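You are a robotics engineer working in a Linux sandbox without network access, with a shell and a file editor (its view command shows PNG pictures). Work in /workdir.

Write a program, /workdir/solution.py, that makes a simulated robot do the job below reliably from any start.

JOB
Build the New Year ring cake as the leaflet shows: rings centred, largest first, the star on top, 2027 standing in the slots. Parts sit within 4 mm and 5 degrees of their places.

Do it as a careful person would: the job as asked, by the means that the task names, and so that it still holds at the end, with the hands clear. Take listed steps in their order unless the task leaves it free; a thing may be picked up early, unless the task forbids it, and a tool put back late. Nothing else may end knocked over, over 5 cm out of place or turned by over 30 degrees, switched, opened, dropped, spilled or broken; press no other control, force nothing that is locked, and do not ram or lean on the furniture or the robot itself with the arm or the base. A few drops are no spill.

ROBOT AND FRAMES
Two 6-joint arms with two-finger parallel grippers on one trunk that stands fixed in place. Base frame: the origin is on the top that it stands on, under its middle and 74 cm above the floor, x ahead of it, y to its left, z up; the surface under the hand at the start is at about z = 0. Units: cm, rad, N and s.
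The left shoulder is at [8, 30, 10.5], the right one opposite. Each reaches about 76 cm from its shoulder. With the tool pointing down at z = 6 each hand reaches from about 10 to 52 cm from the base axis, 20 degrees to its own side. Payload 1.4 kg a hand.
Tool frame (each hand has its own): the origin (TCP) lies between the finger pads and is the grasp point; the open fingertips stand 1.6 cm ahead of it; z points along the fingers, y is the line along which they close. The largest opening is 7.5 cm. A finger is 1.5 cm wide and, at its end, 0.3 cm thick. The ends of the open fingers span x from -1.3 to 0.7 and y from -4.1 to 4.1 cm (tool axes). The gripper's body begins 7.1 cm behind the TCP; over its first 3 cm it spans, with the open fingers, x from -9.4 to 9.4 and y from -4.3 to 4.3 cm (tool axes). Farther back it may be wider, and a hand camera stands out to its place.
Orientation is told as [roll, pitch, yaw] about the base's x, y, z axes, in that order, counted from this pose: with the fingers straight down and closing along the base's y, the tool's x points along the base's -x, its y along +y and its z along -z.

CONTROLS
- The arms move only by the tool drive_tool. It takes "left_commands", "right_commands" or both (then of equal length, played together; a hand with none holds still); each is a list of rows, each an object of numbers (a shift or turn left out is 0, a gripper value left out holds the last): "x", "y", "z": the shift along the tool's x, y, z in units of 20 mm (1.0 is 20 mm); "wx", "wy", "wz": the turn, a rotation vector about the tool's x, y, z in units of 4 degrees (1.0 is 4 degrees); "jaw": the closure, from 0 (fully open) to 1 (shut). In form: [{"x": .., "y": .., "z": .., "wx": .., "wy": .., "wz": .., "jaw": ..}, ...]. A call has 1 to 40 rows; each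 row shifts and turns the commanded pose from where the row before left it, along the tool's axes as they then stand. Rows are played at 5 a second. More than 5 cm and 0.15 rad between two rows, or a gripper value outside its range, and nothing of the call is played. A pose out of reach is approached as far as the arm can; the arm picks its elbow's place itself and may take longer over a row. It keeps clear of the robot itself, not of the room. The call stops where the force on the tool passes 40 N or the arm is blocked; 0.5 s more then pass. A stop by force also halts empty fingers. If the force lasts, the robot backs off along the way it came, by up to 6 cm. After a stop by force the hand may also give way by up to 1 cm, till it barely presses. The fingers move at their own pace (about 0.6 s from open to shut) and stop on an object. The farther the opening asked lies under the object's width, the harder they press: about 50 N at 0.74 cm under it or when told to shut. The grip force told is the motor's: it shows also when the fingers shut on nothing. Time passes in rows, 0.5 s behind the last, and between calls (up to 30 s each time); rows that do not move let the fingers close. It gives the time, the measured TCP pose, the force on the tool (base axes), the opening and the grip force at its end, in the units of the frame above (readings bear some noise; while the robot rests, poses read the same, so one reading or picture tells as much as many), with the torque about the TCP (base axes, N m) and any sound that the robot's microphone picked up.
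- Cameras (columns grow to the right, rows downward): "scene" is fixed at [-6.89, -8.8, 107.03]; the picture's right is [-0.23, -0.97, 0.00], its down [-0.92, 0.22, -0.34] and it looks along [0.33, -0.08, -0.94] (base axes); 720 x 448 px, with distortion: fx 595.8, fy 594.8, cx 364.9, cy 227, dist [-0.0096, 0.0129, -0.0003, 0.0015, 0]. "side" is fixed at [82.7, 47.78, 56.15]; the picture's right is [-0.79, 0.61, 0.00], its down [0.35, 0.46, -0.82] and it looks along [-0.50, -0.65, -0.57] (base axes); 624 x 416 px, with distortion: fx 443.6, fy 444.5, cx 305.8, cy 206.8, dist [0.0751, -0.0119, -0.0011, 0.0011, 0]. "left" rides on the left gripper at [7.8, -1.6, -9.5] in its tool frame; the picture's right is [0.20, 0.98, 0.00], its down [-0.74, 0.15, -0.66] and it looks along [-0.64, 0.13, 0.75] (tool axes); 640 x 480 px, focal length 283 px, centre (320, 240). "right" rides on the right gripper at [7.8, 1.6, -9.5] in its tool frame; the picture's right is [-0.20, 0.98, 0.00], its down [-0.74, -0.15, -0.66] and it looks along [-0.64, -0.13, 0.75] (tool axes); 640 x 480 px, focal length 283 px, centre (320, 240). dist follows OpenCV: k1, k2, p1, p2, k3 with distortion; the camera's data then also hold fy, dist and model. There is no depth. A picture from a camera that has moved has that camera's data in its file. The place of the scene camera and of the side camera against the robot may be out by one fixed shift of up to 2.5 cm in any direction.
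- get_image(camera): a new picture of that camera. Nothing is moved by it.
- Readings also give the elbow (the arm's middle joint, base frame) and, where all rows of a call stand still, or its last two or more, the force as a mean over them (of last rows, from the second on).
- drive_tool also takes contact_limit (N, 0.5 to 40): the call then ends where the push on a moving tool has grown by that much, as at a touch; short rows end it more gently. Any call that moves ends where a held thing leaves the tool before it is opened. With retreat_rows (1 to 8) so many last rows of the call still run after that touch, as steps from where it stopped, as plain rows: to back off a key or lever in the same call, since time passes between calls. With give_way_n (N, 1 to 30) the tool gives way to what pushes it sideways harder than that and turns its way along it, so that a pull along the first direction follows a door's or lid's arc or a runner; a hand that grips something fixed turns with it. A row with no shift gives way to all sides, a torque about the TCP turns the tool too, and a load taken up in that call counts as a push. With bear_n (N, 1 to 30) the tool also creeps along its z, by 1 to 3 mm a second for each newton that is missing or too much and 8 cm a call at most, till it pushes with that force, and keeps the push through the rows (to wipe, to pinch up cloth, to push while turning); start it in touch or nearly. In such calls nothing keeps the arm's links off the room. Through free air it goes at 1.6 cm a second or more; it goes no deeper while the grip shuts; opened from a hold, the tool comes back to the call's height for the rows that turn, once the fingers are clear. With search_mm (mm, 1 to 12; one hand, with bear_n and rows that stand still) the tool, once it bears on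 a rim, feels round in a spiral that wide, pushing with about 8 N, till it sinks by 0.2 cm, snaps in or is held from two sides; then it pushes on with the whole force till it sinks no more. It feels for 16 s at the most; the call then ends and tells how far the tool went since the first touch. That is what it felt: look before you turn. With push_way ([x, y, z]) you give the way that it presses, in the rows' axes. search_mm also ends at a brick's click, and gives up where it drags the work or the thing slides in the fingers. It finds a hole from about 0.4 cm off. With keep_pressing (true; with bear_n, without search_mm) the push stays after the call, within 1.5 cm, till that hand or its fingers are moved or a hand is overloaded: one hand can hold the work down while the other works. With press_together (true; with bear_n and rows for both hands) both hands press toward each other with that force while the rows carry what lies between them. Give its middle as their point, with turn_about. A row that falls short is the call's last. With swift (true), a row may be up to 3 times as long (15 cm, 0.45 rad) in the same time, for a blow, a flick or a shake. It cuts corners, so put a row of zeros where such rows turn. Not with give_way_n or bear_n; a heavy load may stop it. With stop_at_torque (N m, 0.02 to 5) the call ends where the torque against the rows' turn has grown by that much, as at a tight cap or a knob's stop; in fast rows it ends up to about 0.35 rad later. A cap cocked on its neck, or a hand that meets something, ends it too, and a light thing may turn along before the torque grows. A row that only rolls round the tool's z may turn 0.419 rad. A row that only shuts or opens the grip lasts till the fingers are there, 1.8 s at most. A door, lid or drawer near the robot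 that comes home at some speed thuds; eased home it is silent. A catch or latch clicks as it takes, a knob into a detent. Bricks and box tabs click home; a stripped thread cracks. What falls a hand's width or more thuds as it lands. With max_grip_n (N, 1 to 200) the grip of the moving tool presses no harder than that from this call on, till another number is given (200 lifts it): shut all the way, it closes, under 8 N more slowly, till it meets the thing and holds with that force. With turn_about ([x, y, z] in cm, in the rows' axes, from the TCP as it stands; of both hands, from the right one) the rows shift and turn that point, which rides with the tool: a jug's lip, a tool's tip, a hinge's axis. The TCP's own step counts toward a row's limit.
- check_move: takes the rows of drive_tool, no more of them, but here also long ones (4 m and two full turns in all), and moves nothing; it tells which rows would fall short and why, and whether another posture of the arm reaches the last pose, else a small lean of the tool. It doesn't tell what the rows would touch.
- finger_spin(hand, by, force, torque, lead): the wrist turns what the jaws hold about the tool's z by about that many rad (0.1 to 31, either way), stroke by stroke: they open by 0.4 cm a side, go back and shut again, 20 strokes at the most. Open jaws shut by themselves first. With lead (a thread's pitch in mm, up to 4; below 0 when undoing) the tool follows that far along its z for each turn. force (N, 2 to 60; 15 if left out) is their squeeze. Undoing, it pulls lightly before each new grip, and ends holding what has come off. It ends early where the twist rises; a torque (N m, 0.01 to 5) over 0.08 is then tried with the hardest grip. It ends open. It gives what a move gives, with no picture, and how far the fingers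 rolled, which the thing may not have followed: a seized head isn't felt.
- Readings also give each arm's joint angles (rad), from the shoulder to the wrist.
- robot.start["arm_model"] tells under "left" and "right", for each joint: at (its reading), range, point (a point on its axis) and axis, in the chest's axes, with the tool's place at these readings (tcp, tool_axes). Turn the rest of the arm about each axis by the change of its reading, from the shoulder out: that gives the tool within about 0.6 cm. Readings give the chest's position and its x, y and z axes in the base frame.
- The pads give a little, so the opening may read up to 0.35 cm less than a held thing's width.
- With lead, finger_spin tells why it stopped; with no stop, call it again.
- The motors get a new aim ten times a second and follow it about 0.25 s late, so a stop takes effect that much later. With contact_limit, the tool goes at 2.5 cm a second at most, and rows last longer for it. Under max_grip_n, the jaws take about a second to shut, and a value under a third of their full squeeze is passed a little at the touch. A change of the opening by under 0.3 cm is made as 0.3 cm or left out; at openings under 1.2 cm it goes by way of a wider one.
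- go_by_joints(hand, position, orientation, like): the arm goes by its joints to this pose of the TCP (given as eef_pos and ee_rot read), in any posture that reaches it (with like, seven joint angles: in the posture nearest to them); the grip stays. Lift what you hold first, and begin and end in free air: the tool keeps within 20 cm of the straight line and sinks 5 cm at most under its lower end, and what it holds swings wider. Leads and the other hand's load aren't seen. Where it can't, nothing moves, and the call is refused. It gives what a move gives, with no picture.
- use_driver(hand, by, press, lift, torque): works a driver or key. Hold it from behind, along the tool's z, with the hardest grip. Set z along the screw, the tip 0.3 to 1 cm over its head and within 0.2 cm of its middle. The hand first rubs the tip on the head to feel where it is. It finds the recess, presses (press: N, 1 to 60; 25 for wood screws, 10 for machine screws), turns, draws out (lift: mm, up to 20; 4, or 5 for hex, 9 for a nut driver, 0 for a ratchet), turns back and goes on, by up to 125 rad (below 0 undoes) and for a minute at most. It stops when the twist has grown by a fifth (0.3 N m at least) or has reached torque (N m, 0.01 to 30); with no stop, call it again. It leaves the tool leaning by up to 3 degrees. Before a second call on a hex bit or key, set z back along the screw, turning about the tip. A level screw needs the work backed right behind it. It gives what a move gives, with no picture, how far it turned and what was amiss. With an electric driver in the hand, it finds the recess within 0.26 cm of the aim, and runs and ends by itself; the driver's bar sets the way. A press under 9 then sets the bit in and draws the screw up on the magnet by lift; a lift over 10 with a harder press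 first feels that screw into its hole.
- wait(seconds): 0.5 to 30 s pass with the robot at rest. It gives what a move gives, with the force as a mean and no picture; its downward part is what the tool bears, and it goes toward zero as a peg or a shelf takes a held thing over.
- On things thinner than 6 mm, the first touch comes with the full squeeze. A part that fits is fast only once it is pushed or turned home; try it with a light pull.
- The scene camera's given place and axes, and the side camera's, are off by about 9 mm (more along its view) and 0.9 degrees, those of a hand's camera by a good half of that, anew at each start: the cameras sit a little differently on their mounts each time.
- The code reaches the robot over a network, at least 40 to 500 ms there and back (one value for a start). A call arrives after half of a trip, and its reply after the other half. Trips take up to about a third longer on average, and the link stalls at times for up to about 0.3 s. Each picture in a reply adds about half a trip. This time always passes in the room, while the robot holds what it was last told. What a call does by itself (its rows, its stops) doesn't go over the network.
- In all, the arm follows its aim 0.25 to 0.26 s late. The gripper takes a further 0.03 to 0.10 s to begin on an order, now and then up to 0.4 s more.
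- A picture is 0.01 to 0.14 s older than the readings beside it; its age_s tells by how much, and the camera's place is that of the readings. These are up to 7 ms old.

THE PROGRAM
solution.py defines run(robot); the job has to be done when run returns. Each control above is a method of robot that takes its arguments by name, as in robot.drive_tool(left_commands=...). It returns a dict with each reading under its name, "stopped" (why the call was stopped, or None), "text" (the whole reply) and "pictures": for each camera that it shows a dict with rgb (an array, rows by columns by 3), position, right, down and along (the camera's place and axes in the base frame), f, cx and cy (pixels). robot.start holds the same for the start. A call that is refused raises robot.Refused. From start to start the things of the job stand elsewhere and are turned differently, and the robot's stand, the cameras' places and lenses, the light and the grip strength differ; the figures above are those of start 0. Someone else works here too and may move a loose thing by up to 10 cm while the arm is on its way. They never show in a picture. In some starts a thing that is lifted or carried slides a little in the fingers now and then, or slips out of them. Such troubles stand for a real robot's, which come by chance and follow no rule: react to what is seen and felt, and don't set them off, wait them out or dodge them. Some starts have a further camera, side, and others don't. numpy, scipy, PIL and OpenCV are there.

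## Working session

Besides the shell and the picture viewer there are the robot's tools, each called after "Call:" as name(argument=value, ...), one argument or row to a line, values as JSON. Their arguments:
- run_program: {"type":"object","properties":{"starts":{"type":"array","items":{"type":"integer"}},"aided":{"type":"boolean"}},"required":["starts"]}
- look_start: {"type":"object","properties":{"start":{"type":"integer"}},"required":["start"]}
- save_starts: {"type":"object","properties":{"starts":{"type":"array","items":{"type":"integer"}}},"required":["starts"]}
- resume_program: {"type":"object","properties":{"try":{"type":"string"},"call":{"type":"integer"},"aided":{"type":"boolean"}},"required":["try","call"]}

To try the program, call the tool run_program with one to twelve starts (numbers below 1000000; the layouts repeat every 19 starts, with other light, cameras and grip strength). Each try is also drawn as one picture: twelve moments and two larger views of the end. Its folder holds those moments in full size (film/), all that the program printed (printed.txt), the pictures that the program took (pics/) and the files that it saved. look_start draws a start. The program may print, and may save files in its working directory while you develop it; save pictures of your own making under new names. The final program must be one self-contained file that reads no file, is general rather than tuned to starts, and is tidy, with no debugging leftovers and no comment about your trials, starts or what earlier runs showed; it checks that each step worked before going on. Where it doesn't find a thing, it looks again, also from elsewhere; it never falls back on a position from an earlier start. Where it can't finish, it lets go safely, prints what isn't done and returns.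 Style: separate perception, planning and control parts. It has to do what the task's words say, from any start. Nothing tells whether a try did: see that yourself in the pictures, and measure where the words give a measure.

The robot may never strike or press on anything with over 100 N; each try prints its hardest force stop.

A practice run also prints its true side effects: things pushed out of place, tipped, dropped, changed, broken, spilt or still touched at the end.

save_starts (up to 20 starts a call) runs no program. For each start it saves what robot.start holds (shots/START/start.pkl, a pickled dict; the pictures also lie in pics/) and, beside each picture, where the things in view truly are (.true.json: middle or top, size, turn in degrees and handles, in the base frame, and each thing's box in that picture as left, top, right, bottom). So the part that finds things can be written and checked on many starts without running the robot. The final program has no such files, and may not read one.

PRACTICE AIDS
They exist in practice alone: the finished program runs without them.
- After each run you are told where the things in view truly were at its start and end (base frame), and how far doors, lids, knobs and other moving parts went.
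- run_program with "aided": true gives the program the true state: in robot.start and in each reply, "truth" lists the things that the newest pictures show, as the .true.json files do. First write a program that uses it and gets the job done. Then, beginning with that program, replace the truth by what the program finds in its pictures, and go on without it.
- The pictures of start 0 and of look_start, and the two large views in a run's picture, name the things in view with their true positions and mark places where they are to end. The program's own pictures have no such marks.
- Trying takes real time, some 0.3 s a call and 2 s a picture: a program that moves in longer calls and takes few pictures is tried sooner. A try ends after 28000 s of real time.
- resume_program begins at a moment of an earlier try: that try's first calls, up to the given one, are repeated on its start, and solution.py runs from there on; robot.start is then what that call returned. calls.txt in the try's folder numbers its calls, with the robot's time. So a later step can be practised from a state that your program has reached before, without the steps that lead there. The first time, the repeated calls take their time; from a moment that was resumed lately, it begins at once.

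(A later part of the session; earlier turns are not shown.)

```bash
cd /workdir; cat src/46_solid* src/48_parts_seen* src/60_plan*
```

```text
# ======================================================================================
# Perception: the star and the figures
# ======================================================================================

NOTHING, CREAM, CHOCOLATE, GOLD = range(4)


def slab(corners, thickness):
    """The corners of an upright plate, from (right, up) pairs as seen from its front."""
    return np.array([(x, -right, up) for right, up in corners
                     for x in (-thickness / 2, thickness / 2)])


def stroke(one_side, other_side, thickness=0.8):
    pairs = list(zip(one_side, other_side))
    return [slab([*a, *b], thickness) for a, b in zip(pairs, pairs[1:])]


def bar(left, right, bottom, top, thickness=0.8):
    return slab(itertools.product((left, right), (bottom, top)), thickness)


def turned(*profile):
    """The corners of a round body, from (radius, height) pairs."""
    return np.vstack([circle(20) * radius + height * UP for radius, height in profile])


def star_pieces():
    rim = circle(10)[:, [1, 0]] * np.tile([[2.26], [1.02]], (5, 1)) + (0, 4.56)
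    points = [slab([(0, 4.56), rim[k - 1], rim[k], rim[k + 1]], 0.68) for k in range(0, 10, 2)]
    stand = [turned((0.93, 0.0), (0.93, 1.0)), turned((1.7, 1.0), (1.7, 1.9), (0.4, 2.5)),
             turned((0.45, 2.4), (0.45, 3.6))]
    return [(piece, GOLD) for piece in points] + [(piece, CHOCOLATE) for piece in stand]


def figure_pieces(digit):
    if digit == "0":
        right, up = np.sin(np.arange(11) * np.pi / 5), np.cos(np.arange(11) * np.pi / 5)
        strokes = stroke(zip(1.72 * right, 3.16 + 2.62 * up), zip(0.85 * right, 3.16 + 1.68 * up))
        strokes.append(bar(-0.73, 0.73, 0.78, 1.25))
    elif digit == "2":
        strokes = stroke([(-1.7, 4.27), (-1.02, 5.41), (0.04, 5.75), (1.08, 5.33), (1.58, 4.36),
                          (1.28, 3.35), (-0.82, 1.12)],
                         [(-1.01, 3.88), (-0.48, 4.74), (0, 4.91), (0.46, 4.74), (0.75, 4.32),
                          (0.61, 3.83), (-1.72, 1.52)])
        strokes += [bar(-1.72, 1.64, 1.1, 1.88), bar(-0.73, 0.73, 0.78, 1.25)]
    else:
        strokes = stroke([(1.72, 5.65), (-0.13, 0.92)], [(0.87, 5.72), (-0.98, 0.92)])
        strokes += [bar(-1.71, 1.7, 5.04, 5.82), bar(-0.6, 0.35, 0.78, 1.2)]
    return [(piece, CREAM) for piece in strokes] + [(bar(-1.71, 1.71, 0, 0.8, 0.82), CHOCOLATE)]


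def rail_pieces():
    section = [(0.0, 1.05), (0.0, 1.6), (0.11, 1.81), (0.43, 1.66), (0.3, 1.05)]
    sides = enumerate([(0.5, 1.37), (1.84, 0.61)] * 2)
    return [(apply(upright(SLOT_AHEAD, sideways, 0, side * np.pi / 2),
                   [(gap + out, end, z) for out, z in section for end in (-half, half)]), GOLD)
            for (side, (gap, half)), sideways in itertools.product(sides, SLOT_SIDEWAYS)]


class SolidModel:
    """The edges between the materials of a body that is made of convex pieces."""

    roughness = 0.5

    def __init__(self, pieces, lowest=0.0, step=0.22):
        self.pieces = [corners for corners, _ in pieces]
        self.materials = np.array([material for _, material in pieces] + [NOTHING])
        self.hulls = [ConvexHull(corners) for corners in self.pieces]
        samples = []
        for hull, material in zip(self.hulls, self.materials):
            normals = hull.equations[:, :3]
            for (face, corner), other in np.ndenumerate(hull.neighbors):
                if face < other and normals[face] @ normals[other] < 0.9999:
                    start, end = hull.points[np.delete(hull.simplices[face], corner)]
                    count = int(np.ceil(length(end - start) / step))
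                    inward = -unit(normals[face] + normals[other])
                    samples.append((Outline.line(start, end, inward, count, 0.0, material),
                                    np.tile(normals[[face, other]], (count, 1, 1))))
        edges = Outline.join([edge for edge, _ in samples])
        high = edges.points[:, 2] >= lowest
        self.all_edges = edges[high]
        self.normals = np.vstack([normals for _, normals in samples])[high]

    def first_hit(self, eye, points):
        """On the rays through the points: the first material, and how far before the point."""
        rays = unit(points - eye)
        depths = []
        for hull in self.hulls:
            slope = rays @ hull.equations[:, :3].T + 1e-12
            crossing = -(hull.equations @ np.r_[eye, 1]) / slope
            enters = np.where(slope < 0, crossing, 0).max(1)
            leaves = np.where(slope > 0, crossing, np.inf).min(1)
            depths.append(np.where(enters < leaves, enters, np.inf))
        depths.append(np.full(len(points), 1e6))
        return self.materials[np.argmin(depths, 0)], length(points - eye) - np.min(depths, 0)

    def outline(self, eye):
        facing = (self.normals * (eye - self.all_edges.points)[:, None]).sum(-1) > 0
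        rim = self.all_edges[facing.any(1)]
        across = unit(np.cross(rim.along, eye - rim.points))
        rim.inward = across * np.sign((across * rim.inward).sum(1))[:, None]
        _, before = self.first_hit(eye, rim.points)
        inner, outer = (self.first_hit(eye, rim.points + depth * rim.inward)[0]
                        for depth in (0.04, -0.04))
        farther = self.first_hit(eye, rim.points - 0.2 * rim.inward)[0]
        return rim[(before < 0.05) & (inner == rim.kind) & (outer != inner) & (farther == outer)]

    @staticmethod
    def features(view, kinds):
        images = {CREAM: view.blue, CHOCOLATE: view.cocoa, GOLD: view.golden}
        return [(kinds == kind, image) for kind, image in images.items() if (kinds == kind).any()]

    def edges(self, view, pose, outline, pixels, normals, reach):
        offsets, rise = np.zeros((2, len(pixels)))
        for chosen, image in self.features(view, outline.kind):
            offsets[chosen], rise[chosen] = find_steps(view, image, pixels[chosen],
                                                       normals[chosen], reach)
        return offsets, rise > 0.1

    def score(self, view, outline, poses):
        return sum(chosen.mean() * contrast(view, image, outline[chosen], poses, 0.18, (-0.5, 0.5))
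                   for chosen, image in self.features(view, outline.kind))

    def seek(self, view, place, spread):
        return fit_outline(view, self, place, spread, (5, 3, 2, 2),
                           search(view, self, place, spread))


# ======================================================================================
# Perception: parts at rest and in the hand
# ======================================================================================


@cache
def model_of(part, in_holder=False):
    if isinstance(part, Ring):
        return RingModel(part)
    if isinstance(part, Star):
        return SolidModel(star_pieces(), PEG_LENGTH * in_holder)
    return SolidModel(figure_pieces(part.digit), 0.75 * in_holder)


@cache
def rail_model():
    return SolidModel(rail_pieces(), BOARD_TOP)


def hide_part(view, part, pose):
    if isinstance(part, Ring):
        pieces = [turned((part.radius, 0.0), (part.radius, RING_HEIGHT))]
    else:
        pieces = model_of(part).pieces
    for corners in pieces:
        view.hide(apply(pose, corners), 2)


def measure_resting(view, part, guess, doubt, tilt=0.02):
    """The fit of a part that stands within doubt (cm) and tilt of the guess."""
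    model = model_of(part, tilt_of(guess) < 0.5)
    if not isinstance(part, Ring):
        spread = np.array([doubt, doubt, 0.1 + 2 * tilt, tilt, tilt, 0.03 + doubt / 10])
        return model.seek(view, around(guess), spread)
    spread = np.array([doubt, doubt, 0.15 + 5 * tilt, tilt, tilt, 1.0])
    fit = model.seek(view, lambda values: guess @ from_step(values * (1, 1, 1, 1, 1, 0))
                     @ turn("z", values[..., 5]), spread)
    fit.pose = fit.pose @ turn("z", -fit.values[5])
    return fit


def straightened(pose):
    """The pose without a tilt that is too slight to be told from the errors of measuring."""
    return levelled(pose, pose[2, 3]) if tilt_of(pose) < 0.06 else pose


class Held:
    """Follows a part in the fingers from picture to picture.

    Its values are a step from the planned pinch, a soft part's squash, the direction of
    that, and the turn of a ring's icing.
    """

    SLIP = np.array([0.3, 0.08, 0.3, 0.06, 0.1, 0.05, 0.05, 0.1, 1.0])
    RING_DRIFT = np.array([0.05, 0.05, 0.1, 0.04, 0.015, 0.03, 0.02, 0.05, 0.02])
    SOLID_DRIFT = np.array([0.08, 0.04, 0.06, 0.015, 0.03, 0.02, 1e-4, 1e-4, 1e-4])

    def __init__(self, part, grip, planned, reached):
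        self.part = part
        self.pinch = grip.pinch
        self.planned = inverse(planned) @ grip.pinch
        step = to_step(inverse(self.planned) @ inverse(reached) @ grip.pinch)
        self.values = np.r_[step * (1, 0, 1, 0, 1, 0), part.squash, 0.0, 0.0]
        soft = isinstance(part, Ring)
        self.drift = self.RING_DRIFT if soft else self.SOLID_DRIFT
        self.slip = self.SLIP if soft else np.r_[self.SLIP[:6], self.drift[6:]]

    @property
    def squash(self):
        return self.values[6]

    @property
    def grasp(self):
        """The tool's pose on the part as that will lie when it is let go."""
        return self.pinch @ inverse(self.planned @ from_step(self.values[:6]))

    @property
    def flat_grasp(self):
        """The same, for a part that a level surface has turned back out of its sag."""
        return self.pinch @ inverse(self.planned @ upright(*self.values[[0, 1, 2, 5]]))

    def shape(self, values):
        squash = np.tile(np.eye(4), values.shape[:-1] + (1, 1))
        squash[..., 1, 1] = values[..., 6]
        squash = turn("z", values[..., 7]) @ squash @ turn("z", -values[..., 7])
        return (self.planned @ from_step(values[..., :6]) @ squash @ inverse(self.pinch)
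                @ turn("z", values[..., 8]))

    def update(self, view, tool, may_jump=True):
        """Measures the part anew; returns the share of its outline that the view bears out."""
        def place(change):
            return tool @ self.shape(self.values + change)

        model = model_of(self.part)
        fit = fit_outline(view, model, place, self.drift, (5, 3, 2))
        if may_jump:
            jumped = model.seek(view, place, self.slip)
            fit = jumped if jumped.count > 1.2 * fit.count + 3 else fit
        if fit.share > 0.55:
            self.values = self.values + fit.values
        return fit.share


# ======================================================================================
# Planning
# ======================================================================================

CLUTTER_TOP = 2.0
NEIGHBOURS_TOP = 14.0
POLE = (0.0, 0.0, 5.0, 200.0)
HOME_GROUND = np.array([(-15, 65, 0), (-15, -65, 0), (30, 45, 0), (30, -45, 0)])
REGRASP_COST = 8.0
NUDGE = 1.0


def region_around(point_lists):
    return ConvexHull(np.vstack(point_lists)[:, :2]).equations


def outside(region, points):
    return (points[..., :2] @ region[:, :2].T + region[:, 2]).max(-1)


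def hand_spheres(side, opening):
    """Spheres (x, y, z, radius) in the tool frame that enclose the hand but for its tips."""
    half = opening / 2
    finger = [(0.0, half + 0.3, -1.0, 0.7), (-2.3, half, -1.2, 0.5), (-4.7, half, -3.8, 0.5),
              (0.0, half + 1.0, -3.5, 0.9), (0.0, half + 1.8, -5.8, 1.0)]
    fingers = [(x, sign * y, z, radius) for x, y, z, radius in finger for sign in (-1, 1)]
    body = [(x, y, -7.2, 1.7) for x in (-7.8, -4.4, -1.0) for y in (-3.3, 0.0, 3.3)]
    camera = [(*apply(nominal_mount(side), (0, 0, -1.2)), 3.0), (3.5, 0.0, -10.5, 2.8)]
    return np.array(fingers + body + camera + [(-4.4, 0, -12.0, 4.0), (-4.4, 0, -17.0, 4.5)])


@dataclass
class Surroundings:
    """What the hand keeps clear of: upright columns (x, y, radius, top), the low clutter
    outside the patch where the job's things stand, and the tall clutter outside the reserve."""

    columns: np.ndarray
    patch: np.ndarray
    reserve: np.ndarray

    def clearance(self, centres, radii):
        x, y, radius, top = self.columns.T
        aside = np.hypot(centres[..., :1] - x, centres[..., 1:2] - y) - radius
        above = centres[..., 2:] - top
        apart = np.where((aside > 0) & (above > 0), np.hypot(aside, above), np.maximum(aside, above))
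        return (np.minimum(apart.min(-1), centres[..., 2] - CLUTTER_TOP) - radii).min(-1)

    def overhang(self, centres, radii):
        """How far the hand stands out into space where unknown things may be."""
        height = centres[..., 2]
        near, far = (outside(region, centres) + radii - 0.2 * height
                     for region in (self.patch, self.reserve))
        return np.maximum(np.minimum(near, NEIGHBOURS_TOP + radii - height), far).max(-1)


class Table:
    """What is known of the board, the parts and the ground that they stand on."""

    def __init__(self, feet):
        self.feet = feet
        self.board = None
        self.rings = [Ring(level) for level in range(RING_COUNT)]
        self.star = Star()
        self.figures = [Figure(digit, slot) for slot, digit in enumerate(YEAR)]
        self.parts = [*self.rings, self.star, *self.figures]
        self.ground = [apply(foot, 8 * circle(8)) for foot in feet]
        self.trays = []

    def map_ground(self):
        """Takes the ground under the board and under the parts found so far as known."""
        found = [part for part in self.parts if not part.lost]
        self.ground.append(apply(self.board, np.stack(grid((-14, 14), (-13, 13), (0,)), -1)))
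        self.ground += [origin(part.pose) + (part.radius + 2) * circle(12) for part in found]

    def map_trays(self):
        """The rings to either side of the board mark out a tray."""
        for side in (-1, 1):
            rims = [origin(ring.pose) + ring.radius * circle(12) for ring in self.rings if not
                    ring.lost and side * apply(inverse(self.board), origin(ring.pose))[1] > 0]
            self.trays += [region_around(rims)] if rims else []

    def stacked(self):
        """The number of rings on the board."""
        return sum(ring in self.on_board() for ring in self.rings)

    def over_board(self, pose):
        return (np.abs(apply(inverse(self.board), origin(pose))[:2]) < BOARD_HALF).all()

    def on_board(self):
        return [part for part in self.parts if not part.lost and self.over_board(part.pose)]

    def room(self, without=None, moved=None):
        poses = {part: part.pose for part in self.parts
                 if part.pose is not None and part is not without} | (moved or {})
        columns = [column for part, pose in poses.items() for column in part.columns(pose)]
        columns += [POLE] + [(*origin(foot)[:2], 3.5, 9.0) for foot in self.feet]
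        return Surroundings(np.array(columns), region_around(self.ground),
                            region_around(self.ground + [HOME_GROUND]))

    def free_spots(self, part):
        """Places on the trays where the part can be put down for a while."""
        spots = origin(self.board) + np.stack(grid(span(40, 3), span(54, 3), (TRAY_TOP,)), -1)
        on_tray = np.any([outside(tray, spots) < -part.radius for tray in self.trays], 0)
        x, y, radius, _ = self.room(part).columns.T
        apart = (np.hypot(spots[:, :1] - x, spots[:, 1:2] - y) - radius).min(1)
        return spots[on_tray & (apart > part.radius + 1.5)]


def room_for(arm, joints, room, opening, load=None):
    """The clearance of the arm in these postures, and its overhang."""
    frames = [arm.calibration.base() @ frame for frame in link_frames(np.nan_to_num(joints))]
    spheres = hand_spheres(arm.side, opening)
    if load is not None:
        spheres = np.vstack([spheres, load])
    forearm = np.stack([origin(frames[3]), (origin(frames[2]) + origin(frames[3])) / 2], -2)
    centres = np.concatenate([apply(frames[6], spheres[:, :3]), forearm], -2)
    radii = np.r_[spheres[:, 3], 5.0, 4.0]
    return room.clearance(centres, radii), room.overhang(centres, radii)


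def own_clearance(arm, joints):
    return self_clearance(arm.calibration.readings(np.nan_to_num(joints))) - 0.4


def posture_cost(arm, tools, room, opening):
    """How awkward it is for the arm to hold these tool poses; infinite where it cannot."""
    joints = arm.solve(tools)
    margin = joint_margin(arm.calibration.readings(joints))
    cost = np.full(margin.shape, np.inf)
    usable = margin > 0.02
    joints, margin = joints[usable], margin[usable]
    clearance, overhang = room_for(arm, joints, room, opening)
    own = own_clearance(arm, joints)
    cost[usable] = (4 * np.maximum(0.25 - margin, 0) + 0.15 * joints[:, 5] ** 2
                    + 0.5 * (joints[:, 4] - np.pi / 2) ** 2
                    + np.maximum(2.0 - clearance, 0) ** 2 / 2 + np.maximum(1.0 - own, 0)
                    + np.maximum(overhang - 1.0, 0) / 2
                    + np.where((clearance < -0.3) | (own < 0) | (overhang > 7.0), np.inf, 0))
    return cost


def lifted(tools, height):
    return shift(z=height) @ tools


def standing_back(arm, tool, room, opening):
    """A pose behind a lifted tool pose, for a wider view, as far as the arm has room."""
    back, up = grid(np.arange(0.0, 5.1, 1.0), (0.0, 1.0, 2.0))
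    tools = shift(z=up) @ tool @ shift(z=-back)
    return tools[(posture_cost(arm, tools, room, opening) - 0.5 * back + 0.1 * up).argmin()]


def handling_cost(arm, part, poses, grip, room):
    """For each way to hold the part and each pose of it, the cost to take it or set it down."""
    tools = poses @ grip.poses[:, None]
    stages = [(tools, grip.opening), (tools, grip.width), (lifted(tools, part.lift), grip.opening)]
    if part.swing:
        stages += [(lifted(poses @ part.swung(share) @ grip.poses[:, None], height), grip.width)
                   for share, height in ((0.5, 0.0), (1.0, part.lift))]
    cost = np.max([posture_cost(arm, stage, room, opening) for stage, opening in stages], 0)
    return cost + 4 * tilt_of(tools @ FINGERS_DOWN) ** 2


@dataclass
class Transfer:
    """How an arm moves a part: as if turned by stance, with the tool at grasp, to the goal."""

    arm: "Arm"
    grip: Grip
    grasp: np.ndarray
    stance: np.ndarray
    goal: np.ndarray
    cost: float


def plan_transfer(arms, part, goals, room, extra=0.0):
    """The cheapest way to bring the part to one of the goals, each with its extra cost."""
    plans = []
    stances = (part.symmetries[:, None] @ part.play).reshape(-1, 4, 4)
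    starts = part.pose @ stances
    nearby = length(origin(goals) - origin(part.pose)) < NUDGE
    turning = ((0.05 + 50 * nearby) * wrap(yaw_of(starts)[:, None] - yaw_of(goals)) ** 2
               + 12 * tilt_of(stances)[:, None])
    for arm, grip in itertools.product(arms, part.grips):
        take, put = (handling_cost(arm, part, poses, grip, room) for poses in (starts, goals))
        rolls = [np.nan_to_num(arm.solve(poses @ grip.poses[:, None]))[..., 5]
                 for poses in (starts, goals)]
        cost = (take[:, :, None] + (put + extra)[:, None] + grip.cost + arm.start_up_cost
                + turning + part.swing * (rolls[0][:, :, None] - rolls[1][:, None]) ** 2)
        grasp, start, goal = np.unravel_index(cost.argmin(), cost.shape)
        plans.append(Transfer(arm, grip, grip.poses[grasp], stances[start], goals[goal],
                              cost.min()))
    return min(plans, key=lambda plan: plan.cost)


def plan_move(arms, table, part):
    """The next transfer: to the goal, or to a free spot from which another grasp leads there."""
    room, spots = table.room(part), table.free_spots(part)
    goals = part.goal(table.board) @ part.symmetries
    direct = plan_transfer(arms, part, goals, room)
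    if direct.cost < REGRASP_COST or not len(spots):
        return direct
    spots = spots[::1 + len(spots) // 20]
    stops = (shift(*spots.T)[:, None] @ Ring.symmetries[::2]).reshape(-1, 4, 4)
    onward = np.min([(handling_cost(arm, part, stops, grip, room) + grip.cost + arm.start_up_cost
                      + handling_cost(arm, part, goals, grip, room).min(1, keepdims=True)).min(0)
                     for arm, grip in itertools.product(arms, part.grips)], 0)
    staged = plan_transfer(arms, part, stops, room, onward + REGRASP_COST)
    return min(direct, staged, key=lambda plan: plan.cost)


def plan_figures(arms, table):
    """The figures, each with a slot for its digit, in the order that is easiest to place."""
    def goal(figure, slot):
        return shift(*apply(table.board, (0, SLOT_SIDEWAYS[slot] - SLOT_SIDEWAYS[figure.slot], 0))
                     - origin(table.board)) @ figure.goal(table.board)

    @cache
    def cost(figure, slot, done):
        room = table.room(figure, {other: goal(other, place) for other, place in done})
        return min(plan_transfer(arms, figure, goal(figure, slot)[None], room).cost, 25.0)

    sharings = [list(zip(table.figures, slots)) for slots in itertools.permutations(range(4))
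                if all(YEAR[slot] == figure.digit for figure, slot in zip(table.figures, slots))]
    orders = [order for pairs in sharings for order in itertools.permutations(pairs)]
    return min(orders, key=lambda order: sum(cost(*pair, frozenset(order[:index]))
                                             for index, pair in enumerate(order)))


def plan_view(arm, target, distance, room):
    """A posture whose camera looks down on the target as steeply as may be."""
    tools = aiming(arm, target, *grid((distance, distance + 4.0), span(2.4, 0.2),
                                      np.arange(-0.6, 0.7, 0.1), span(0.6, 0.2)))
    slant = np.arccos(unit(origin(tools @ arm.calibration.mount()) - target)[:, 2])
    cost = posture_cost(arm, tools, room, FULL_OPENING) + 10 * slant ** 2
    return arm.solve(tools[cost.argmin()])


def raised(arm, joints, height):
    """A posture with the tool at this height, leaning out and drawn in only as needed."""
    tool = forward(joints)
    if tool[2, 3] >= height:
        return joints
    lean, inward = grid(np.arange(0, 0.9, 0.1), np.arange(-6.0, 22.0, 2.0))
    plane = upright(tool[0, 3], tool[1, 3], tool[2, 3], joints[0])
    postures = backward(plane @ shift(-inward, 0, height - tool[2, 3]) @ turn("y", -lean)
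                        @ inverse(plane) @ tool)
    cost = np.where(joint_margin(postures) > 0.06, 20 * lean + np.abs(inward), np.inf)
    return postures[cost.argmin()] if np.isfinite(cost.min()) else joints


def plan_route(arm, goal, room, opening, load=None):
    """The corners of the shortest joint-space route that keeps well clear of everything."""
    start = arm.joints
    routes = [[goal]]
    for height in range(8, 37, 4):
        first, second = raised(arm, start, height), raised(arm, goal, height)
        routes += [[first, goal], [second, goal], [first, second, goal]]

    def cost(route):
        joints = np.vstack([np.linspace(a, b, 20) for a, b in zip([start] + route, route)])
        way = np.r_[0, np.cumsum(length(np.diff(origin(forward(joints)), axis=0)))]
        clearance, overhang = room_for(arm, joints, room, opening, load)
        wanted = np.minimum(clearance[0] + 0.3 * way, clearance[-1] + 0.3 * (way[-1] - way))
        allowed = max(overhang[0], overhang[-1], 1.0)
        return (way[-1] + 60 * max((np.minimum(wanted, 3.5) - clearance).max(), 0)
                + 100 * max(-own_clearance(arm, joints).min(), 0)
                + 10 * max(overhang.max() - allowed, 0))

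    return min(routes, key=cost)


def aiming(arm, target, distance, yaw, pitch, roll=0.0, pixel=(0.0, -100.0)):
    """Tool poses whose camera has the target at this distance and offset from its centre."""
    tools = turn("z", yaw) @ turn("y", pitch) @ turn("x", roll) @ FINGERS_DOWN
    mount = arm.calibration.mount()
    ray = mount[:3, :3] @ unit(np.array([*pixel, 283.0]))
    offset = origin(mount) + np.multiply.outer(distance, ray)
    tools[..., :3, 3] = target - (tools[..., :3, :3] @ offset[..., None])[..., 0]
    return tools


def plan_calibration(arm, board, room, count=9):
    """Postures, as unlike as may be, that all have the board in view from a safe height."""
    tools = aiming(arm, origin(board), *grid((23.0, 28.0, 34.0, 40.0), span(2.4, 0.4),
                                             (-0.7, -0.45, -0.2, 0.05), (-0.3, 0.0, 0.3)))
    joints = arm.solve(tools)
    joints = joints[(joint_margin(joints) > 0.1) & (np.abs(joints[:, 5]) < 1.7)]
    clearance, overhang = room_for(arm, joints, room, FULL_OPENING)
    joints = joints[(clearance > 5.0) & (overhang < 0.0) & (own_clearance(arm, joints) > 2.0)]
    scaled = joints * (1.0, 1.5, 1.5, 1.5, 1.5, 0.7)
    chosen = [length(scaled - np.median(scaled, 0)).argmin()]
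    while len(chosen) < count:
        chosen.append(length(scaled[:, None] - scaled[chosen]).min(1).argmax())
    return sorted(joints[chosen], key=lambda posture: posture[5])
```

```bash
cd /workdir; cat src/70_arm* src/75_handling* src/80_builder*
```

```text
# ======================================================================================
# Control: one arm
# ======================================================================================


class Trouble(Exception):
    """A step did not go as it should."""


def steps_along(path):
    """The tool's steps from one posture to the next, along its own axes."""
    poses = forward(path)
    return to_step(inverse(poses[:-1]) @ poses[1:])


def jaw_for(opening):
    return float(np.clip(1 - opening / FULL_OPENING, 0, 1))


class Arm:
    """Moves one arm to true tool poses, leading each joint by what its friction takes."""

    FRICTION = np.array([0.005, 0.005, 0.011, 0.010, 0.010, 0.008])
    LOAD_FRICTION = np.array([0.0, 0.25, 0.0, 0.0, 0.0, 0.0])
    PRESLIDE = np.array([0.0032, 0.001, 0.0005, 0.0015, 0.003, 0.0015])

    def __init__(self, robot, side):
        self.robot = robot
        self.side = side
        self.foot = shift(*robot.start["arm_model"][side]["point"][0][:2])
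        self.calibration = Calibration(self.foot, nominal_mount(side))
        self.friction = self.FRICTION
        self.start_up_cost = 2.0
        self.parked = np.array([1.75 if side == "left" else -1.75, -0.2, 1.7, 1.3, np.pi / 2, 0.0])
        self.note(robot.start)
        self.aim = self.readings

    def note(self, reply):
        pose = shift(*reply[f"{self.side}_eef_pos"])
        pose[:3, :3] = Rotation.from_euler("xyz", reply[f"{self.side}_ee_rot"]).as_matrix()
        self.readings = backward(inverse(self.foot) @ pose @ FINGERS_DOWN)
        self.opening = reply[f"{self.side}_gripper_width"]
        self.holding = reply[f"{self.side}_grip_force"] > 1.0

    @property
    def tool(self):
        return self.calibration.tool(self.readings)

    @property
    def joints(self):
        return self.calibration.true_joints(self.readings)

    def solve(self, tools):
        return backward(inverse(self.calibration.base()) @ tools)

    def anchor(self, readings):
        """Gives the arm an absolute aim, from which later rows count."""
        pose = self.foot @ forward(readings) @ FINGERS_DOWN
        angles = Rotation.from_matrix(pose[:3, :3]).as_euler("xyz")
        self.note(self.robot.go_by_joints(hand=self.side, position=origin(pose).tolist(),
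                                          orientation=angles.tolist()))
        self.aim = readings

    def play(self, rows, **options):
        for first in range(0, len(rows), 40):
            reply = self.robot.drive_tool(**{f"{self.side}_commands": rows[first:first + 40]},
                                          **options)
            self.note(reply)
            if reply["stopped"]:
                self.aim = self.readings
                raise Trouble(f"the {self.side} arm was stopped: {reply['stopped']}")

    def load_factor(self, readings):
        return 1 + self.LOAD_FRICTION * np.abs(gravity_torques(readings))

    def follow(self, path, opening=None):
        """Runs through true joint angles, one row for each."""
        wanted = self.calibration.readings(np.asarray(path))
        steps = np.diff([self.readings, *wanted], axis=0)
        lead, aims = self.aim - self.readings, [self.aim]
        for readings, step, band in zip(wanted, steps, self.friction * self.load_factor(wanted)):
            stuck = np.abs(readings - self.readings) < 0.025
            full = np.sign(step) * np.maximum(band, stuck * np.sign(step) * lead)
            lead = full + (lead - full) * np.exp(-np.abs(step) / self.PRESLIDE)
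            aims.append(readings + lead)
        moves = steps_along(aims)
        if length(moves[:, 3:]).max() > 0.14 or length(moves[:, :3]).max() > 4.8:
            moves = steps_along(np.vstack([np.linspace(a, b, 3)[:-1] for a, b
                                           in zip(aims, aims[1:])] + aims[-1:]))
        moves /= np.repeat([2.0, np.radians(4)], 3)
        rows = [dict(zip(("x", "y", "z", "wx", "wy", "wz"), move.tolist())) for move in moves]
        if opening is not None:
            rows[0]["jaw"] = jaw_for(opening)
        self.play(rows)
        self.aim = aims[-1]
        return steps[-3:].sum(0)

    def travel(self, corners, opening=None, speed=3.0, learn=True):
        """Goes through postures on straight lines in joint space, easing in and out."""
        corners = np.array([self.joints, *corners])
        dense = np.vstack([np.linspace(a, b, 20, endpoint=False)
                           for a, b in zip(corners, corners[1:])] + [corners[-1:]])
        moves = steps_along(dense)
        way = np.r_[0, np.cumsum(np.maximum(length(moves[:, :3]), 32 * length(moves[:, 3:])))]
        count = int(np.ceil(way[-1] / speed)) + 3
        pace = np.minimum(1, np.minimum((np.arange(count) + 1) / 2,
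                                        0.14 * (count - np.arange(count)) ** 1.5))
        marks = np.cumsum(pace) / pace.sum() * way[-1]
        path = np.stack([np.interp(marks, way, column) for column in dense.T], -1)
        last = self.follow(path, opening)
        if learn:
            met = np.sign(last) * (self.aim - self.readings) / self.load_factor(self.readings)
            met = np.clip(met, 0.4 * self.FRICTION, 2.0 * self.FRICTION)
            self.friction = self.friction + 0.15 * (met - self.friction) * (np.abs(last) > 0.015)

    def line(self, tool, opening=None, speed=1.5, learn=True):
        """Goes straight to a tool pose."""
        corners = self.solve(between(self.tool, tool, np.linspace(0, 1, 5)[1:]))
        if joint_margin(corners).min() < -0.2:
            raise Trouble(f"the {self.side} arm cannot reach")
        self.travel(corners, opening, speed, learn)

    def settle(self, tool, tolerance=0.08, tries=4):
        """Works the joints to where the tool is within tolerance (cm) of the pose."""
        for _ in range(tries):
            error = to_step(inverse(tool) @ self.tool)
            if length(error[:3]) < tolerance and length(error[3:]) < 0.015:
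                break
            now, goal = self.joints, self.solve(tool)
            goal = np.where(np.abs(goal - now) > 0.0008, goal, now)
            self.follow([(now + goal) / 2, goal])

    def lower(self, tool, step=0.35):
        """Lets the tool down to a pose step by step, or till something bears it."""
        while (left := self.tool[2, 3] - tool[2, 3]) > 0.1:
            wanted = min(step, left)
            self.follow(self.solve(lifted(tool, left - wanted * np.array([0.5, 1.0]))))
            if left - (self.tool[2, 3] - tool[2, 3]) < 0.4 * wanted:
                break

    def go(self, joints, room, opening=FULL_OPENING):
        """Goes round all that is in the way, with an empty hand."""
        route = plan_route(self, joints, room, max(opening, self.opening))
        self.travel(route, opening, speed=3.7)

    def set_opening(self, opening, force=200.0):
        self.play([{"jaw": jaw_for(opening)}], max_grip_n=force)

    def picture(self):
        return self.robot.get_image(camera=self.side)["pictures"][self.side]

    def look(self):
        view = View(self.picture(), self.calibration.camera(self.readings))
        view.hide_hand(self.tool, self.opening)
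        return view

    def wake(self):
        self.anchor(raised(self, self.joints, 16.0))
        self.travel([raised(self, self.joints, 24.0), self.parked], FULL_OPENING, speed=3.7)

    def calibrate(self, table):
        """Looks at the board from many postures, and learns from that where the hand is."""
        room, shots = table.room(), []
        for posture in plan_calibration(self, table.board, room):
            self.go(posture, room)
            shots.append((self.readings, self.picture()))
        calibration = fit_calibration(self.foot, self.side, shots, self.opening, table.board,
                                      table.stacked())
        if calibration is None:
            raise Trouble(f"the {self.side} camera did not see enough of the board")
        self.calibration = calibration
        self.start_up_cost = 0.0


# ======================================================================================
# Control: moving one part
# ======================================================================================


class Handling:
    """One transfer of a part, in which the hand's camera checks each step.

    start and goal are where this camera has the part and its seat, so its own error cancels.
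    """

    def __init__(self, table, part, plan):
        self.table, self.part, self.plan = table, part, plan
        self.arm, self.grip = plan.arm, plan.grip
        self.start, self.goal = part.pose, plan.goal
        self.room = table.room(part)
        self.held = None

    @property
    def pick(self):
        return self.start @ self.plan.stance @ self.plan.grasp

    @property
    def held_pose(self):
        return self.arm.tool @ inverse(self.held.grasp)

    def run(self):
        self.approach()
        try:
            self.take()
            self.move()
        except Trouble:
            if self.arm.holding:
                self.put_back()
            raise
        finally:
            self.let_go()
        self.sight(0.5)

    def board_error(self, view, pose):
        """What takes the board to where the view has it, with the part at this pose on it."""
        table = self.table
        if not table.over_board(pose):
            return np.eye(4)
        hide_part(view, self.part, pose)
        for other in table.on_board():
            if other is not self.part and not isinstance(other, Ring):
                hide_part(view, other, other.pose)
        fit = measure_board(view, table.board, table.stacked(), 0.15, 0.005)
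        return fit.pose @ inverse(table.board) if fit.share > 0.7 and fit.count > 25 else np.eye(4)

    def sight(self, doubt):
        """Measures the part where it rests."""
        part, view = self.part, self.arm.look()
        fit = measure_resting(view, part, self.start, doubt)
        part.lost = not fit.sound
        if part.lost:
            raise Trouble(f"{part.name} is not where it was")
        step = to_step(inverse(self.start) @ fit.pose)
        self.start = straightened(fit.pose)
        part.pose = straightened(inverse(self.board_error(view, fit.pose)) @ fit.pose)
        if length(step[:3]) > 2.5 or length(step[3:]) > 0.25:
            raise Trouble(f"{part.name} has moved")

    def approach(self):
        arm, part, opening = self.arm, self.part, self.grip.opening
        stand = standing_back(arm, lifted(self.pick, part.lift), self.room, opening)
        arm.go(arm.solve(stand), self.table.room(), opening)
        self.sight(1.5)
        arm.line(lifted(self.pick, part.lift))
        arm.settle(lifted(self.pick, part.lift), 0.15)
        self.sight(0.4)
        arm.line(self.pick, learn=False)
        arm.settle(self.pick, 0.12, 2)

    def take(self):
        reached = inverse(self.start @ self.plan.stance) @ self.arm.tool
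        self.held = Held(self.part, self.grip, self.plan.grasp, reached)
        self.close()
        self.track()

    def move(self):
        self.pick_up()
        self.track()
        self.deliver(self.plan.goal)

    def track(self, seat=None, may_jump=True):
        """Measures the part in the fingers, and the seat that it is to go to."""
        if not self.arm.holding:
            raise Trouble(f"{self.part.name} is not in the fingers")
        view = self.arm.look()
        self.held.update(view, self.arm.tool, may_jump)
        if seat is not None and self.table.over_board(seat):
            seen = self.find_seat(view, seat)
            self.goal = self.goal if seen is None else levelled(seen, seen[2, 3])

    def carry(self, tool):
        spheres = self.part.spheres
        load = np.c_[apply(inverse(self.held.grasp), spheres[:, :3]), spheres[:, 3]]
        joints = self.arm.solve(tool)
        if joint_margin(joints) < -0.2:
            raise Trouble(f"the {self.arm.side} arm cannot reach")
        self.arm.travel(plan_route(self.arm, joints, self.room, self.grip.width, load), speed=2.5)

    def put_back(self):
        self.goal = self.start @ self.plan.stance
        self.arm.line(lifted(self.arm.tool, 1.0))
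        self.deliver(self.goal)

    def let_go(self):
        arm, part = self.arm, self.part
        part.lost = not arm.holding
        if arm.holding:
            self.start = levelled(self.held_pose, self.goal[2, 3])
        else:
            self.start = levelled(self.held_pose, TRAY_TOP)
        part.pose = self.start
        opening = min(self.grip.width + self.spare_opening, FULL_OPENING)
        arm.set_opening(opening)
        above = lifted(arm.tool, part.lift)
        arm.line(above)
        arm.line(standing_back(arm, above, self.room, opening), speed=3.0)


class RingHandling(Handling):
    spare_opening = 1.0

    def close(self):
        """Presses briefly, so that the pads bed in, and then holds lightly."""
        self.arm.set_opening(0.53 * self.grip.width, self.part.squeeze)
        self.arm.play([{}], max_grip_n=2.0)

    def move(self):
        if length(origin(self.goal) - origin(self.start)) < NUDGE:
            self.track(self.plan.goal, may_jump=False)
            self.align(self.plan.goal)
        else:
            super().move()

    def pick_up(self):
        arm, ring, grasp = self.arm, self.part, self.held.flat_grasp
        tools = arm.tool @ inverse(grasp) @ ring.swung(np.arange(1, 7) / 6, self.held.squash) @ grasp
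        if ring.swing:
            arm.travel(arm.solve(tools), speed=2.0)
        arm.line(lifted(tools[-1], ring.lift))

    def find_seat(self, view, seat):
        return self.board_error(view, self.held_pose) @ seat

    def landing(self, shares):
        """The ring's poses as it is swung down, with its far side on the wall below."""
        ring, squash = self.part, self.held.squash
        on_ring = ring.swing and self.goal[2, 3] > DISC_TOP + RING_HEIGHT / 2
        beyond = ring.middle + 0.2 - ring.far_side(squash) if on_ring else 0.0
        return self.goal @ shift(y=beyond) @ ring.swung(shares, squash)

    def deliver(self, seat):
        arm, held = self.arm, self.held
        self.carry(lifted(self.landing(1.0) @ held.grasp, 2.0))
        self.track(seat)
        if self.part.swing:
            shares = np.linspace(1, 0, 7)
            tools = self.landing(shares) @ between(held.flat_grasp, held.grasp, shares)
            arm.travel(arm.solve(lifted(tools, 0.1)), speed=1.5)
            self.track(seat)
        self.align(seat)

    def align(self, seat):
        """Brings the ring over its place, barely lifted, and lets it down there."""
        def tool(height):
            return lifted(self.goal @ (held.flat_grasp if self.part.swing else held.grasp), height)

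        arm, held, height = self.arm, self.held, 0.1 if self.part.swing else 0.3
        arm.line(tool(height), learn=False)
        for _ in range(3):
            arm.settle(tool(height), 0.08, 3)
            self.track(seat, may_jump=False)
            if length((origin(tool(height)) - origin(arm.tool))[:2]) < 0.1:
                break
        arm.settle(tool(-0.2), 0.1, 1)


class SolidHandling(Handling):
    """Stands the star or a figure in its seat, or the star on a tray."""

    spare_opening = 1.5
    PROBES = [(0, 0), (0, 0), (0.16, 0), (-0.16, 0), (0, 0.22), (0, -0.22), (0.3, 0), (-0.3, 0)]

    def close(self):
        self.arm.set_opening(self.grip.width - 0.4, self.part.squeeze)

    def pick_up(self):
        self.arm.line(lifted(self.arm.tool, self.part.lift))

    def find_seat(self, view, seat):
        """The seat as the view has the slots' rails or the top ring, or None."""
        table, part = self.table, self.part
        error = self.board_error(view, self.held_pose)
        if isinstance(part, Figure):
            spread = np.array([0.3, 0.3, 0.1, 0.005, 0.005, 0.01])
            fit = fit_outline(view, rail_model(), around(error @ table.board), spread, (6, 4, 3, 2))
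            seen = fit.pose @ inverse(table.board) @ seat
        else:
            fit = measure_resting(view, table.rings[-1], error @ table.rings[-1].pose, 0.2, 0.005)
            seen = shift(*origin(fit.pose) + (RING_HEIGHT - PEG_LENGTH) * UP - origin(seat)) @ seat
        return seen if fit.share > 0.5 and fit.count > 25 else None

    def deliver(self, seat):
        def tool(height):
            return lifted(self.goal @ shift(*probe) @ self.held.grasp, height)

        arm, hover, probe, rim = self.arm, self.part.seat_depth + 0.35, (0, 0), -np.inf
        self.carry(tool(hover + 1.5))
        self.track(seat)
        for probe in self.PROBES:
            arm.line(tool(hover), learn=False)
            for _ in range(3):
                arm.settle(tool(hover), 0.05, 3)
                self.track(seat)
                if length((origin(tool(hover)) - origin(arm.tool))[:2]) < 0.07:
                    break
            arm.lower(tool(-0.25))
            self.track(may_jump=False)
            height = self.held_pose[2, 3] - self.goal[2, 3]
            if height < max(0.25, rim - 0.45):
                return
            rim = max(rim, height)
        raise Trouble(f"{self.part.name} does not go into its seat")


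# ======================================================================================
# Control: the job
# ======================================================================================


class Builder:
    ATTEMPTS = 10

    def __init__(self, robot):
        self.robot = robot
        self.arms = [Arm(robot, "right"), Arm(robot, "left")]
        self.table = Table([arm.foot for arm in self.arms])

    def build(self):
        table = self.table
        for arm in self.arms:
            arm.wake()
        self.survey()
        for part in [*table.rings, table.star]:
            self.place(part)
        for figure, slot in plan_figures(self.arms, table):
            figure.slot = slot
            self.place(figure)
        self.park()

    def park(self, but=None):
        for arm in self.arms:
            if arm is not but and length(arm.joints - arm.parked) > 0.3:
                arm.go(arm.parked, self.table.room())

    def place(self, part):
        nudges = 0
        for _ in range(self.ATTEMPTS):
            try:
                if part.lost:
                    self.find(part)
                aside, up, turned_by = part.offset(self.table.board)
                if aside < (0.2 if nudges < 2 else 0.33) and up < 0.4 and turned_by < 0.07:
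                    return
                nudges += aside < NUDGE
                self.move(part)
            except (Trouble, self.robot.Refused) as trouble:
                print(trouble)
        raise Trouble(f"{part.name} could not be put in its place")

    def move(self, part):
        plan = plan_move(self.arms, self.table, part)
        self.park(but=plan.arm)
        if plan.arm.start_up_cost:
            plan.arm.calibrate(self.table)
            return self.move(part)
        if not np.isfinite(plan.cost):
            raise Trouble(f"{part.name} is out of reach")
        (RingHandling if isinstance(part, Ring) else SolidHandling)(self.table, part, plan).run()


def run(robot):
    Builder(robot).build()
```

```bash
cd /workdir; cat dev/h.py dev/h_truth.py dev/build.sh dev/sum.sh dev/v1.py dev/ed.py
```

```text
# ---- dev harness: logging
import pickle, builtins, traceback, time as _time
np.set_printoptions(precision=2, suppress=True, linewidth=190)
_f = open('trace.txt', 'w')
LOG = []; LAST = {}; TRUTH = {}; CUR = {}
def tr(*a): builtins.print('%4.0f' % LAST.get('time', 0), *a, file=_f, flush=True)
def print(*a): tr('!!', *a); builtins.print(*a)
def _key(t):
    return t['name'] + ('%.1f' % max(t['size']) if 'ring' in t['name'] else '')
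def _merge(tt):
    twos = [t for t in tt if 'two' in t['name']]
    new = {_key(t): t for t in tt if 'two' not in t['name']}
    if 'two0' not in TRUTH:
        new.update({'two%d' % i: t for i, t in enumerate(twos)})
    else:
        ks = [k for k in ('two0', 'two1') if k in TRUTH]
        best = min(itertools.permutations(('two0', 'two1'), len(twos)), key=lambda p: sum(length(np.subtract(TRUTH[k]['centre'], t['centre'])) if k in TRUTH else 5 for k, t in zip(p, twos)))
        new.update(dict(zip(best, twos)))
    for k, t in new.items():
        if k in TRUTH and k != CUR.get('key') and (length(np.subtract(TRUTH[k]['centre'], t['centre'])) > .25 or abs(TRUTH[k]['tilt'] - t['tilt']) > 4):
            tr('   ** MOVED', k, TRUTH[k]['centre'], TRUTH[k]['yaw'], '->', t['centre'], t['yaw'], 'tilt', t['tilt'])
        TRUTH[k] = t
def key_of(p):
    if isinstance(p, Ring): return 'almond ring%.1f' % (2 * p.radius)
    if isinstance(p, Star): return 'chocolate star topper'
    if p.digit != '2': return 'chocolate figure ' + {'0': 'zero', '7': 'seven'}[p.digit]
    if not hasattr(p, 'key'):
        p.key = min(('two0', 'two1'), key=lambda k: length(TRUTH[k]['centre'] - origin(p.pose)))
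    return p.key
def true_board():
    B = TRUTH['slate cake board']; return upright(*B['centre'][:2], 0, np.radians(B['yaw'] + 90))
def true_of(p):
    return TRUTH.get(key_of(p)) if TRUTH else None
def err(p, pose):
    t = true_of(p)
    if not t: return ''
    c = apply(CUR['table'].board @ inverse(true_board()), t['centre'])
    mid = {Ring: .7, Star: 3.45, Figure: 2.9}[type(p)]
    return 'err %s T%d/%d' % (apply(pose, mid * UP) - c, np.degrees(tilt_of(pose)), t['tilt'])
def off(p):
    t = true_of(p)
    if not t: return ''
    g = p.goal(true_board()); return 'OFF %s z%.1f T%d Y%d' % ((t['centre'] - origin(g))[:2], t['foot_top_z'][0] - g[2, 3], t['tilt'], t['yaw'] - TRUTH['slate cake board']['yaw'])
_note = Arm.note
def note(self, reply):
    _note(self, reply); LAST.update(reply)
    if reply.get('truth'): _merge(reply['truth'])
Arm.note = note
_picture = Arm.picture
def picture(self):
    reply = self.robot.get_image(camera=self.side); pic = reply['pictures'][self.side]
    if reply.get('truth'): _merge(reply['truth'])
    p = CUR.get('part'); table = CUR['table']
    LOG.append(dict(tag=CUR.get('tag'), side=self.side, pic=dict(pic, rgb=cv2.imencode('.png', pic['rgb'], [cv2.IMWRITE_PNG_COMPRESSION, 1])[1]), q=self.readings, cam=self.calibration.camera(self.readings), tool=self.tool, opening=self.opening, truth=dict(TRUTH), time=LAST['time'],
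                    part=table.parts.index(p) if p else None, poses=[q.pose for q in table.parts], board=table.board))
    return pic
Arm.picture = picture
def wrap_method(cls, name, after=None, before=None):
    f = getattr(cls, name)
    def g(self, *a, **k):
        old = CUR.get('tag'); CUR['tag'] = name
        if before: before(self, *a, **k)
        try: r = f(self, *a, **k)
        finally: CUR['tag'] = old
        if after: after(self, r, *a, **k)
        return r
    setattr(cls, name, g)
_measure_resting = measure_resting
def measure_resting(view, part, guess, doubt, tilt=0.02):
    f = _measure_resting(view, part, guess, doubt, tilt)
    tr('    #%d rest %.1f  %.2f/%d' % (len(LOG) - 1, doubt, f.share, f.count), 'step', origin(f.pose) - origin(guess), err(part, f.pose), off(part) if CUR.get('done') else '')
    return f
measure_resting_dev = measure_resting
_update = Held.update
def update(self, view, tool, may_jump=True):
    before = self.values.copy(); s = _update(self, view, tool, may_jump); a = CUR['arm']
    LOG[-1].update(held=before, after=self.values.copy(), planned=self.planned, pinch=self.pinch)
    tr('    #%d held %.2f' % (len(LOG) - 1, s), '%.2f/%.0f' % (a.opening, LAST[a.side + '_grip_force']), self.values[:7], err(self.part, tool @ self.shape(self.values)), off(self.part) if length(origin(tool)[:2] - origin(CUR['h'].goal)[:2]) < 10 else '')
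    return s
Held.update = update
def _start(self):
    CUR.update(part=self.part, key=key_of(self.part) if TRUTH else None, arm=self.arm, h=self, done=False); g = self.plan.grasp
    tr(self.part.name, self.arm.side, 'cost %.1f width %.1f pitch %.1f' % (self.plan.cost, self.grip.width, np.arctan2(g[2, 0], -g[2, 2])), origin(self.part.pose), '->', origin(self.goal))
wrap_method(Handling, 'run', before=_start)
wrap_method(Handling, 'let_go', before=lambda self: CUR.update(done=True))
wrap_method(Handling, 'track')
wrap_method(Arm, 'lower', after=lambda self, r, tool, *a: tr('    lowered to %.2f' % (self.tool[2, 3] - tool[2, 3]), np.array(LAST[self.side + '_ft_force'])))
for _c in (SolidHandling, RingHandling): wrap_method(_c, 'find_seat', after=lambda self, r, v, s: tr('        seat', r if r is None else origin(r) - origin(s), CUR.pop('b', '')))
wrap_method(Handling, 'sight', after=lambda self, r, d: tr('        judged', origin(self.part.pose) - origin(self.part.goal(self.table.board)), CUR.pop('b', '')) if CUR['done'] else 0)
_measure_board = measure_board
def measure_board(*a):
    f = _measure_board(*a); CUR['b'] = 'board %.2f/%d' % (f.share, f.count); return f
wrap_method(Arm, 'calibrate', after=lambda self, r, t: tr('calibrated', self.side, len(self.calibration.sightings), self.calibration.values[:2], np.degrees(self.calibration.values[2:8])))
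def run(robot):
    b = Builder(robot); CUR['table'] = b.table; t0 = _time.process_time()
    try: b.build()
    except Exception: tr(traceback.format_exc()); builtins.print(traceback.format_exc()[-300:])
    finally:
        CUR['key'] = None
        if TRUTH:
            b.arms[0].note(robot.wait(seconds=.5))
            for p in b.table.parts: tr('END', p.name, off(p))
        tr('cpu %.0f' % (_time.process_time() - t0))
        pickle.dump(dict(log=LOG, cal={a.side: (a.calibration.seen_mount, a.calibration.values) for a in b.arms}), open('log.pkl', 'wb'))
# ---- dev harness: survey from the truth
def _from_truth(p):
    t = true_of(p); p.pose = upright(*t['centre'][:2], t['foot_top_z'][0], np.radians(t['yaw'] + 90)); p.lost = False
def survey(self):
    self.arms[0].note(self.robot.wait(seconds=.5))
    reply = self.robot.get_image(camera='scene'); _merge(reply.get('truth', []))
    LOG.append(dict(tag='scene', pic=reply['pictures']['scene'], truth=dict(TRUTH)))
    T = self.table; T.board = true_board(); T.figures[0].key, T.figures[2].key = 'two0', 'two1'
    for p in T.parts: _from_truth(p)
    T.map_ground(); T.map_trays()
def find(self, part):
    self.park()
    reply = self.robot.get_image(camera='scene'); _merge(reply.get('truth', []))
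    LOG.append(dict(tag='scene', pic=reply['pictures']['scene'], truth=dict(TRUTH)))
    tr('find', true_of(part))
    if true_of(part)['tilt'] > 10: raise RuntimeError('tilted')
    self.table.board = true_board()
    for p in self.table.parts: _from_truth(p)
Builder.survey, Builder.find = survey, find
#!/bin/bash
# build.sh [extra.py]
cd /workdir; cat src/[0-9]*.py > dev/lib.py; cat dev/lib.py $@ > solution.py; python3 -m py_compile solution.py
#!/bin/bash
# sum.sh run-prefix : condensed traces
for d in /workdir/runs/$1*; do echo "== $(basename $d)"; grep -E '!!|MOVED|find|Error|calibrated' $d/trace.txt | cut -c1-170
python3 - $d <<'PY'
import sys,re,numpy as np
L=open(sys.argv[1]+'/trace.txt').read().split('\n')
o=[]
for l in L:
    m=re.search(r'END .*OFF \[(.*)\] z(\S+) T(\d+) Y(\S+)',l)
    if m:
        d=np.hypot(*map(float,m[1].split()));y=(int(m[4])+90)%180-90
        o.append('%.0f'%(10*d)+('z'+m[2] if abs(float(m[2]))>.15 else '')+('T'+m[3] if int(m[3])>1 else '')+('Y%d'%y if 'ring' not in l and abs(y)>1 else ''))
print('END mm:',' '.join(o),'| moves',sum(' cost ' in l for l in L),'lowers',sum('lowered' in l for l in L),L[-2])
PY
done
from lib import *
import pickle,sys,glob
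from mont import mont
np.set_printoptions(precision=2,suppress=True,linewidth=170)
def load(run):
    d=glob.glob(f'/workdir/runs/{run}*')[0] if '_' not in str(run) else f'/workdir/runs/{run}'
    return pickle.load(open(d+'/log.pkl','rb'))['log']
def pic_of(e):
    p=e['pic']
    return dict(p,rgb=cv2.imdecode(p['rgb'],1)) if p['rgb'].ndim<3 else p
def view_of(e):
    v=View(pic_of(e),e['cam']);v.hide_hand(e['tool'],e['opening']);return v
def draw(v,model,pose,im=None,k=2,col=None):
    if im is None: im=cv2.resize(v.rgb[:,:,::-1].astype('u1'),None,fx=k,fy=k,interpolation=cv2.INTER_CUBIC)
    o=outline_in(v,model,pose)
    if len(o.points)==0: return im
    px,n=o.seen_in(v,pose);d,f=model.edges(v,pose,o,px,n,2);ok=f&(np.abs(d)<2*model.roughness)
    for p,s in zip(px,ok):
        cv2.circle(im,tuple(((p+.5)*k-.5).round().astype(int).tolist()),1,col or ((0,255,0) if s else (255,0,255)),-1)
    return im
def tile(ims,cols,path='/workdir/v/a.png'):
    h=max(i.shape[0] for i in ims);w=max(i.shape[1] for i in ims);rows=-(-len(ims)//cols)
    out=np.zeros((rows*h,cols*w,3),'u1')
    for k,i in enumerate(ims): out[k//cols*h:k//cols*h+i.shape[0],k%cols*w:k%cols*w+i.shape[1]]=i
    cv2.imwrite(path,out)
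if __name__=='__main__':
    L=load(sys.argv[1]);ims=[]
    for i in map(int,sys.argv[2:]):
        im=np.ascontiguousarray(pic_of(L[i])['rgb'][:,:,::-1]);cv2.putText(im,str(i),(5,20),0,.7,(0,255,255),2);ims.append(im)
    tile(ims,2 if len(ims)<5 else 3)
def edit(path, *pairs):
    path='/workdir/'+path
    s=open(path).read()
    for a,b in pairs:
        assert s.count(a)>=1, (path,a)
        s=s.replace(a,b)
    open(path,'w').write(s)
def cut(path,a,b,new):
    path='/workdir/'+path
    s=open(path).read();i=s.index(a);j=s.index(b,i) if b else len(s)
    open(path,'w').write(s[:i]+new+s[j:])
```

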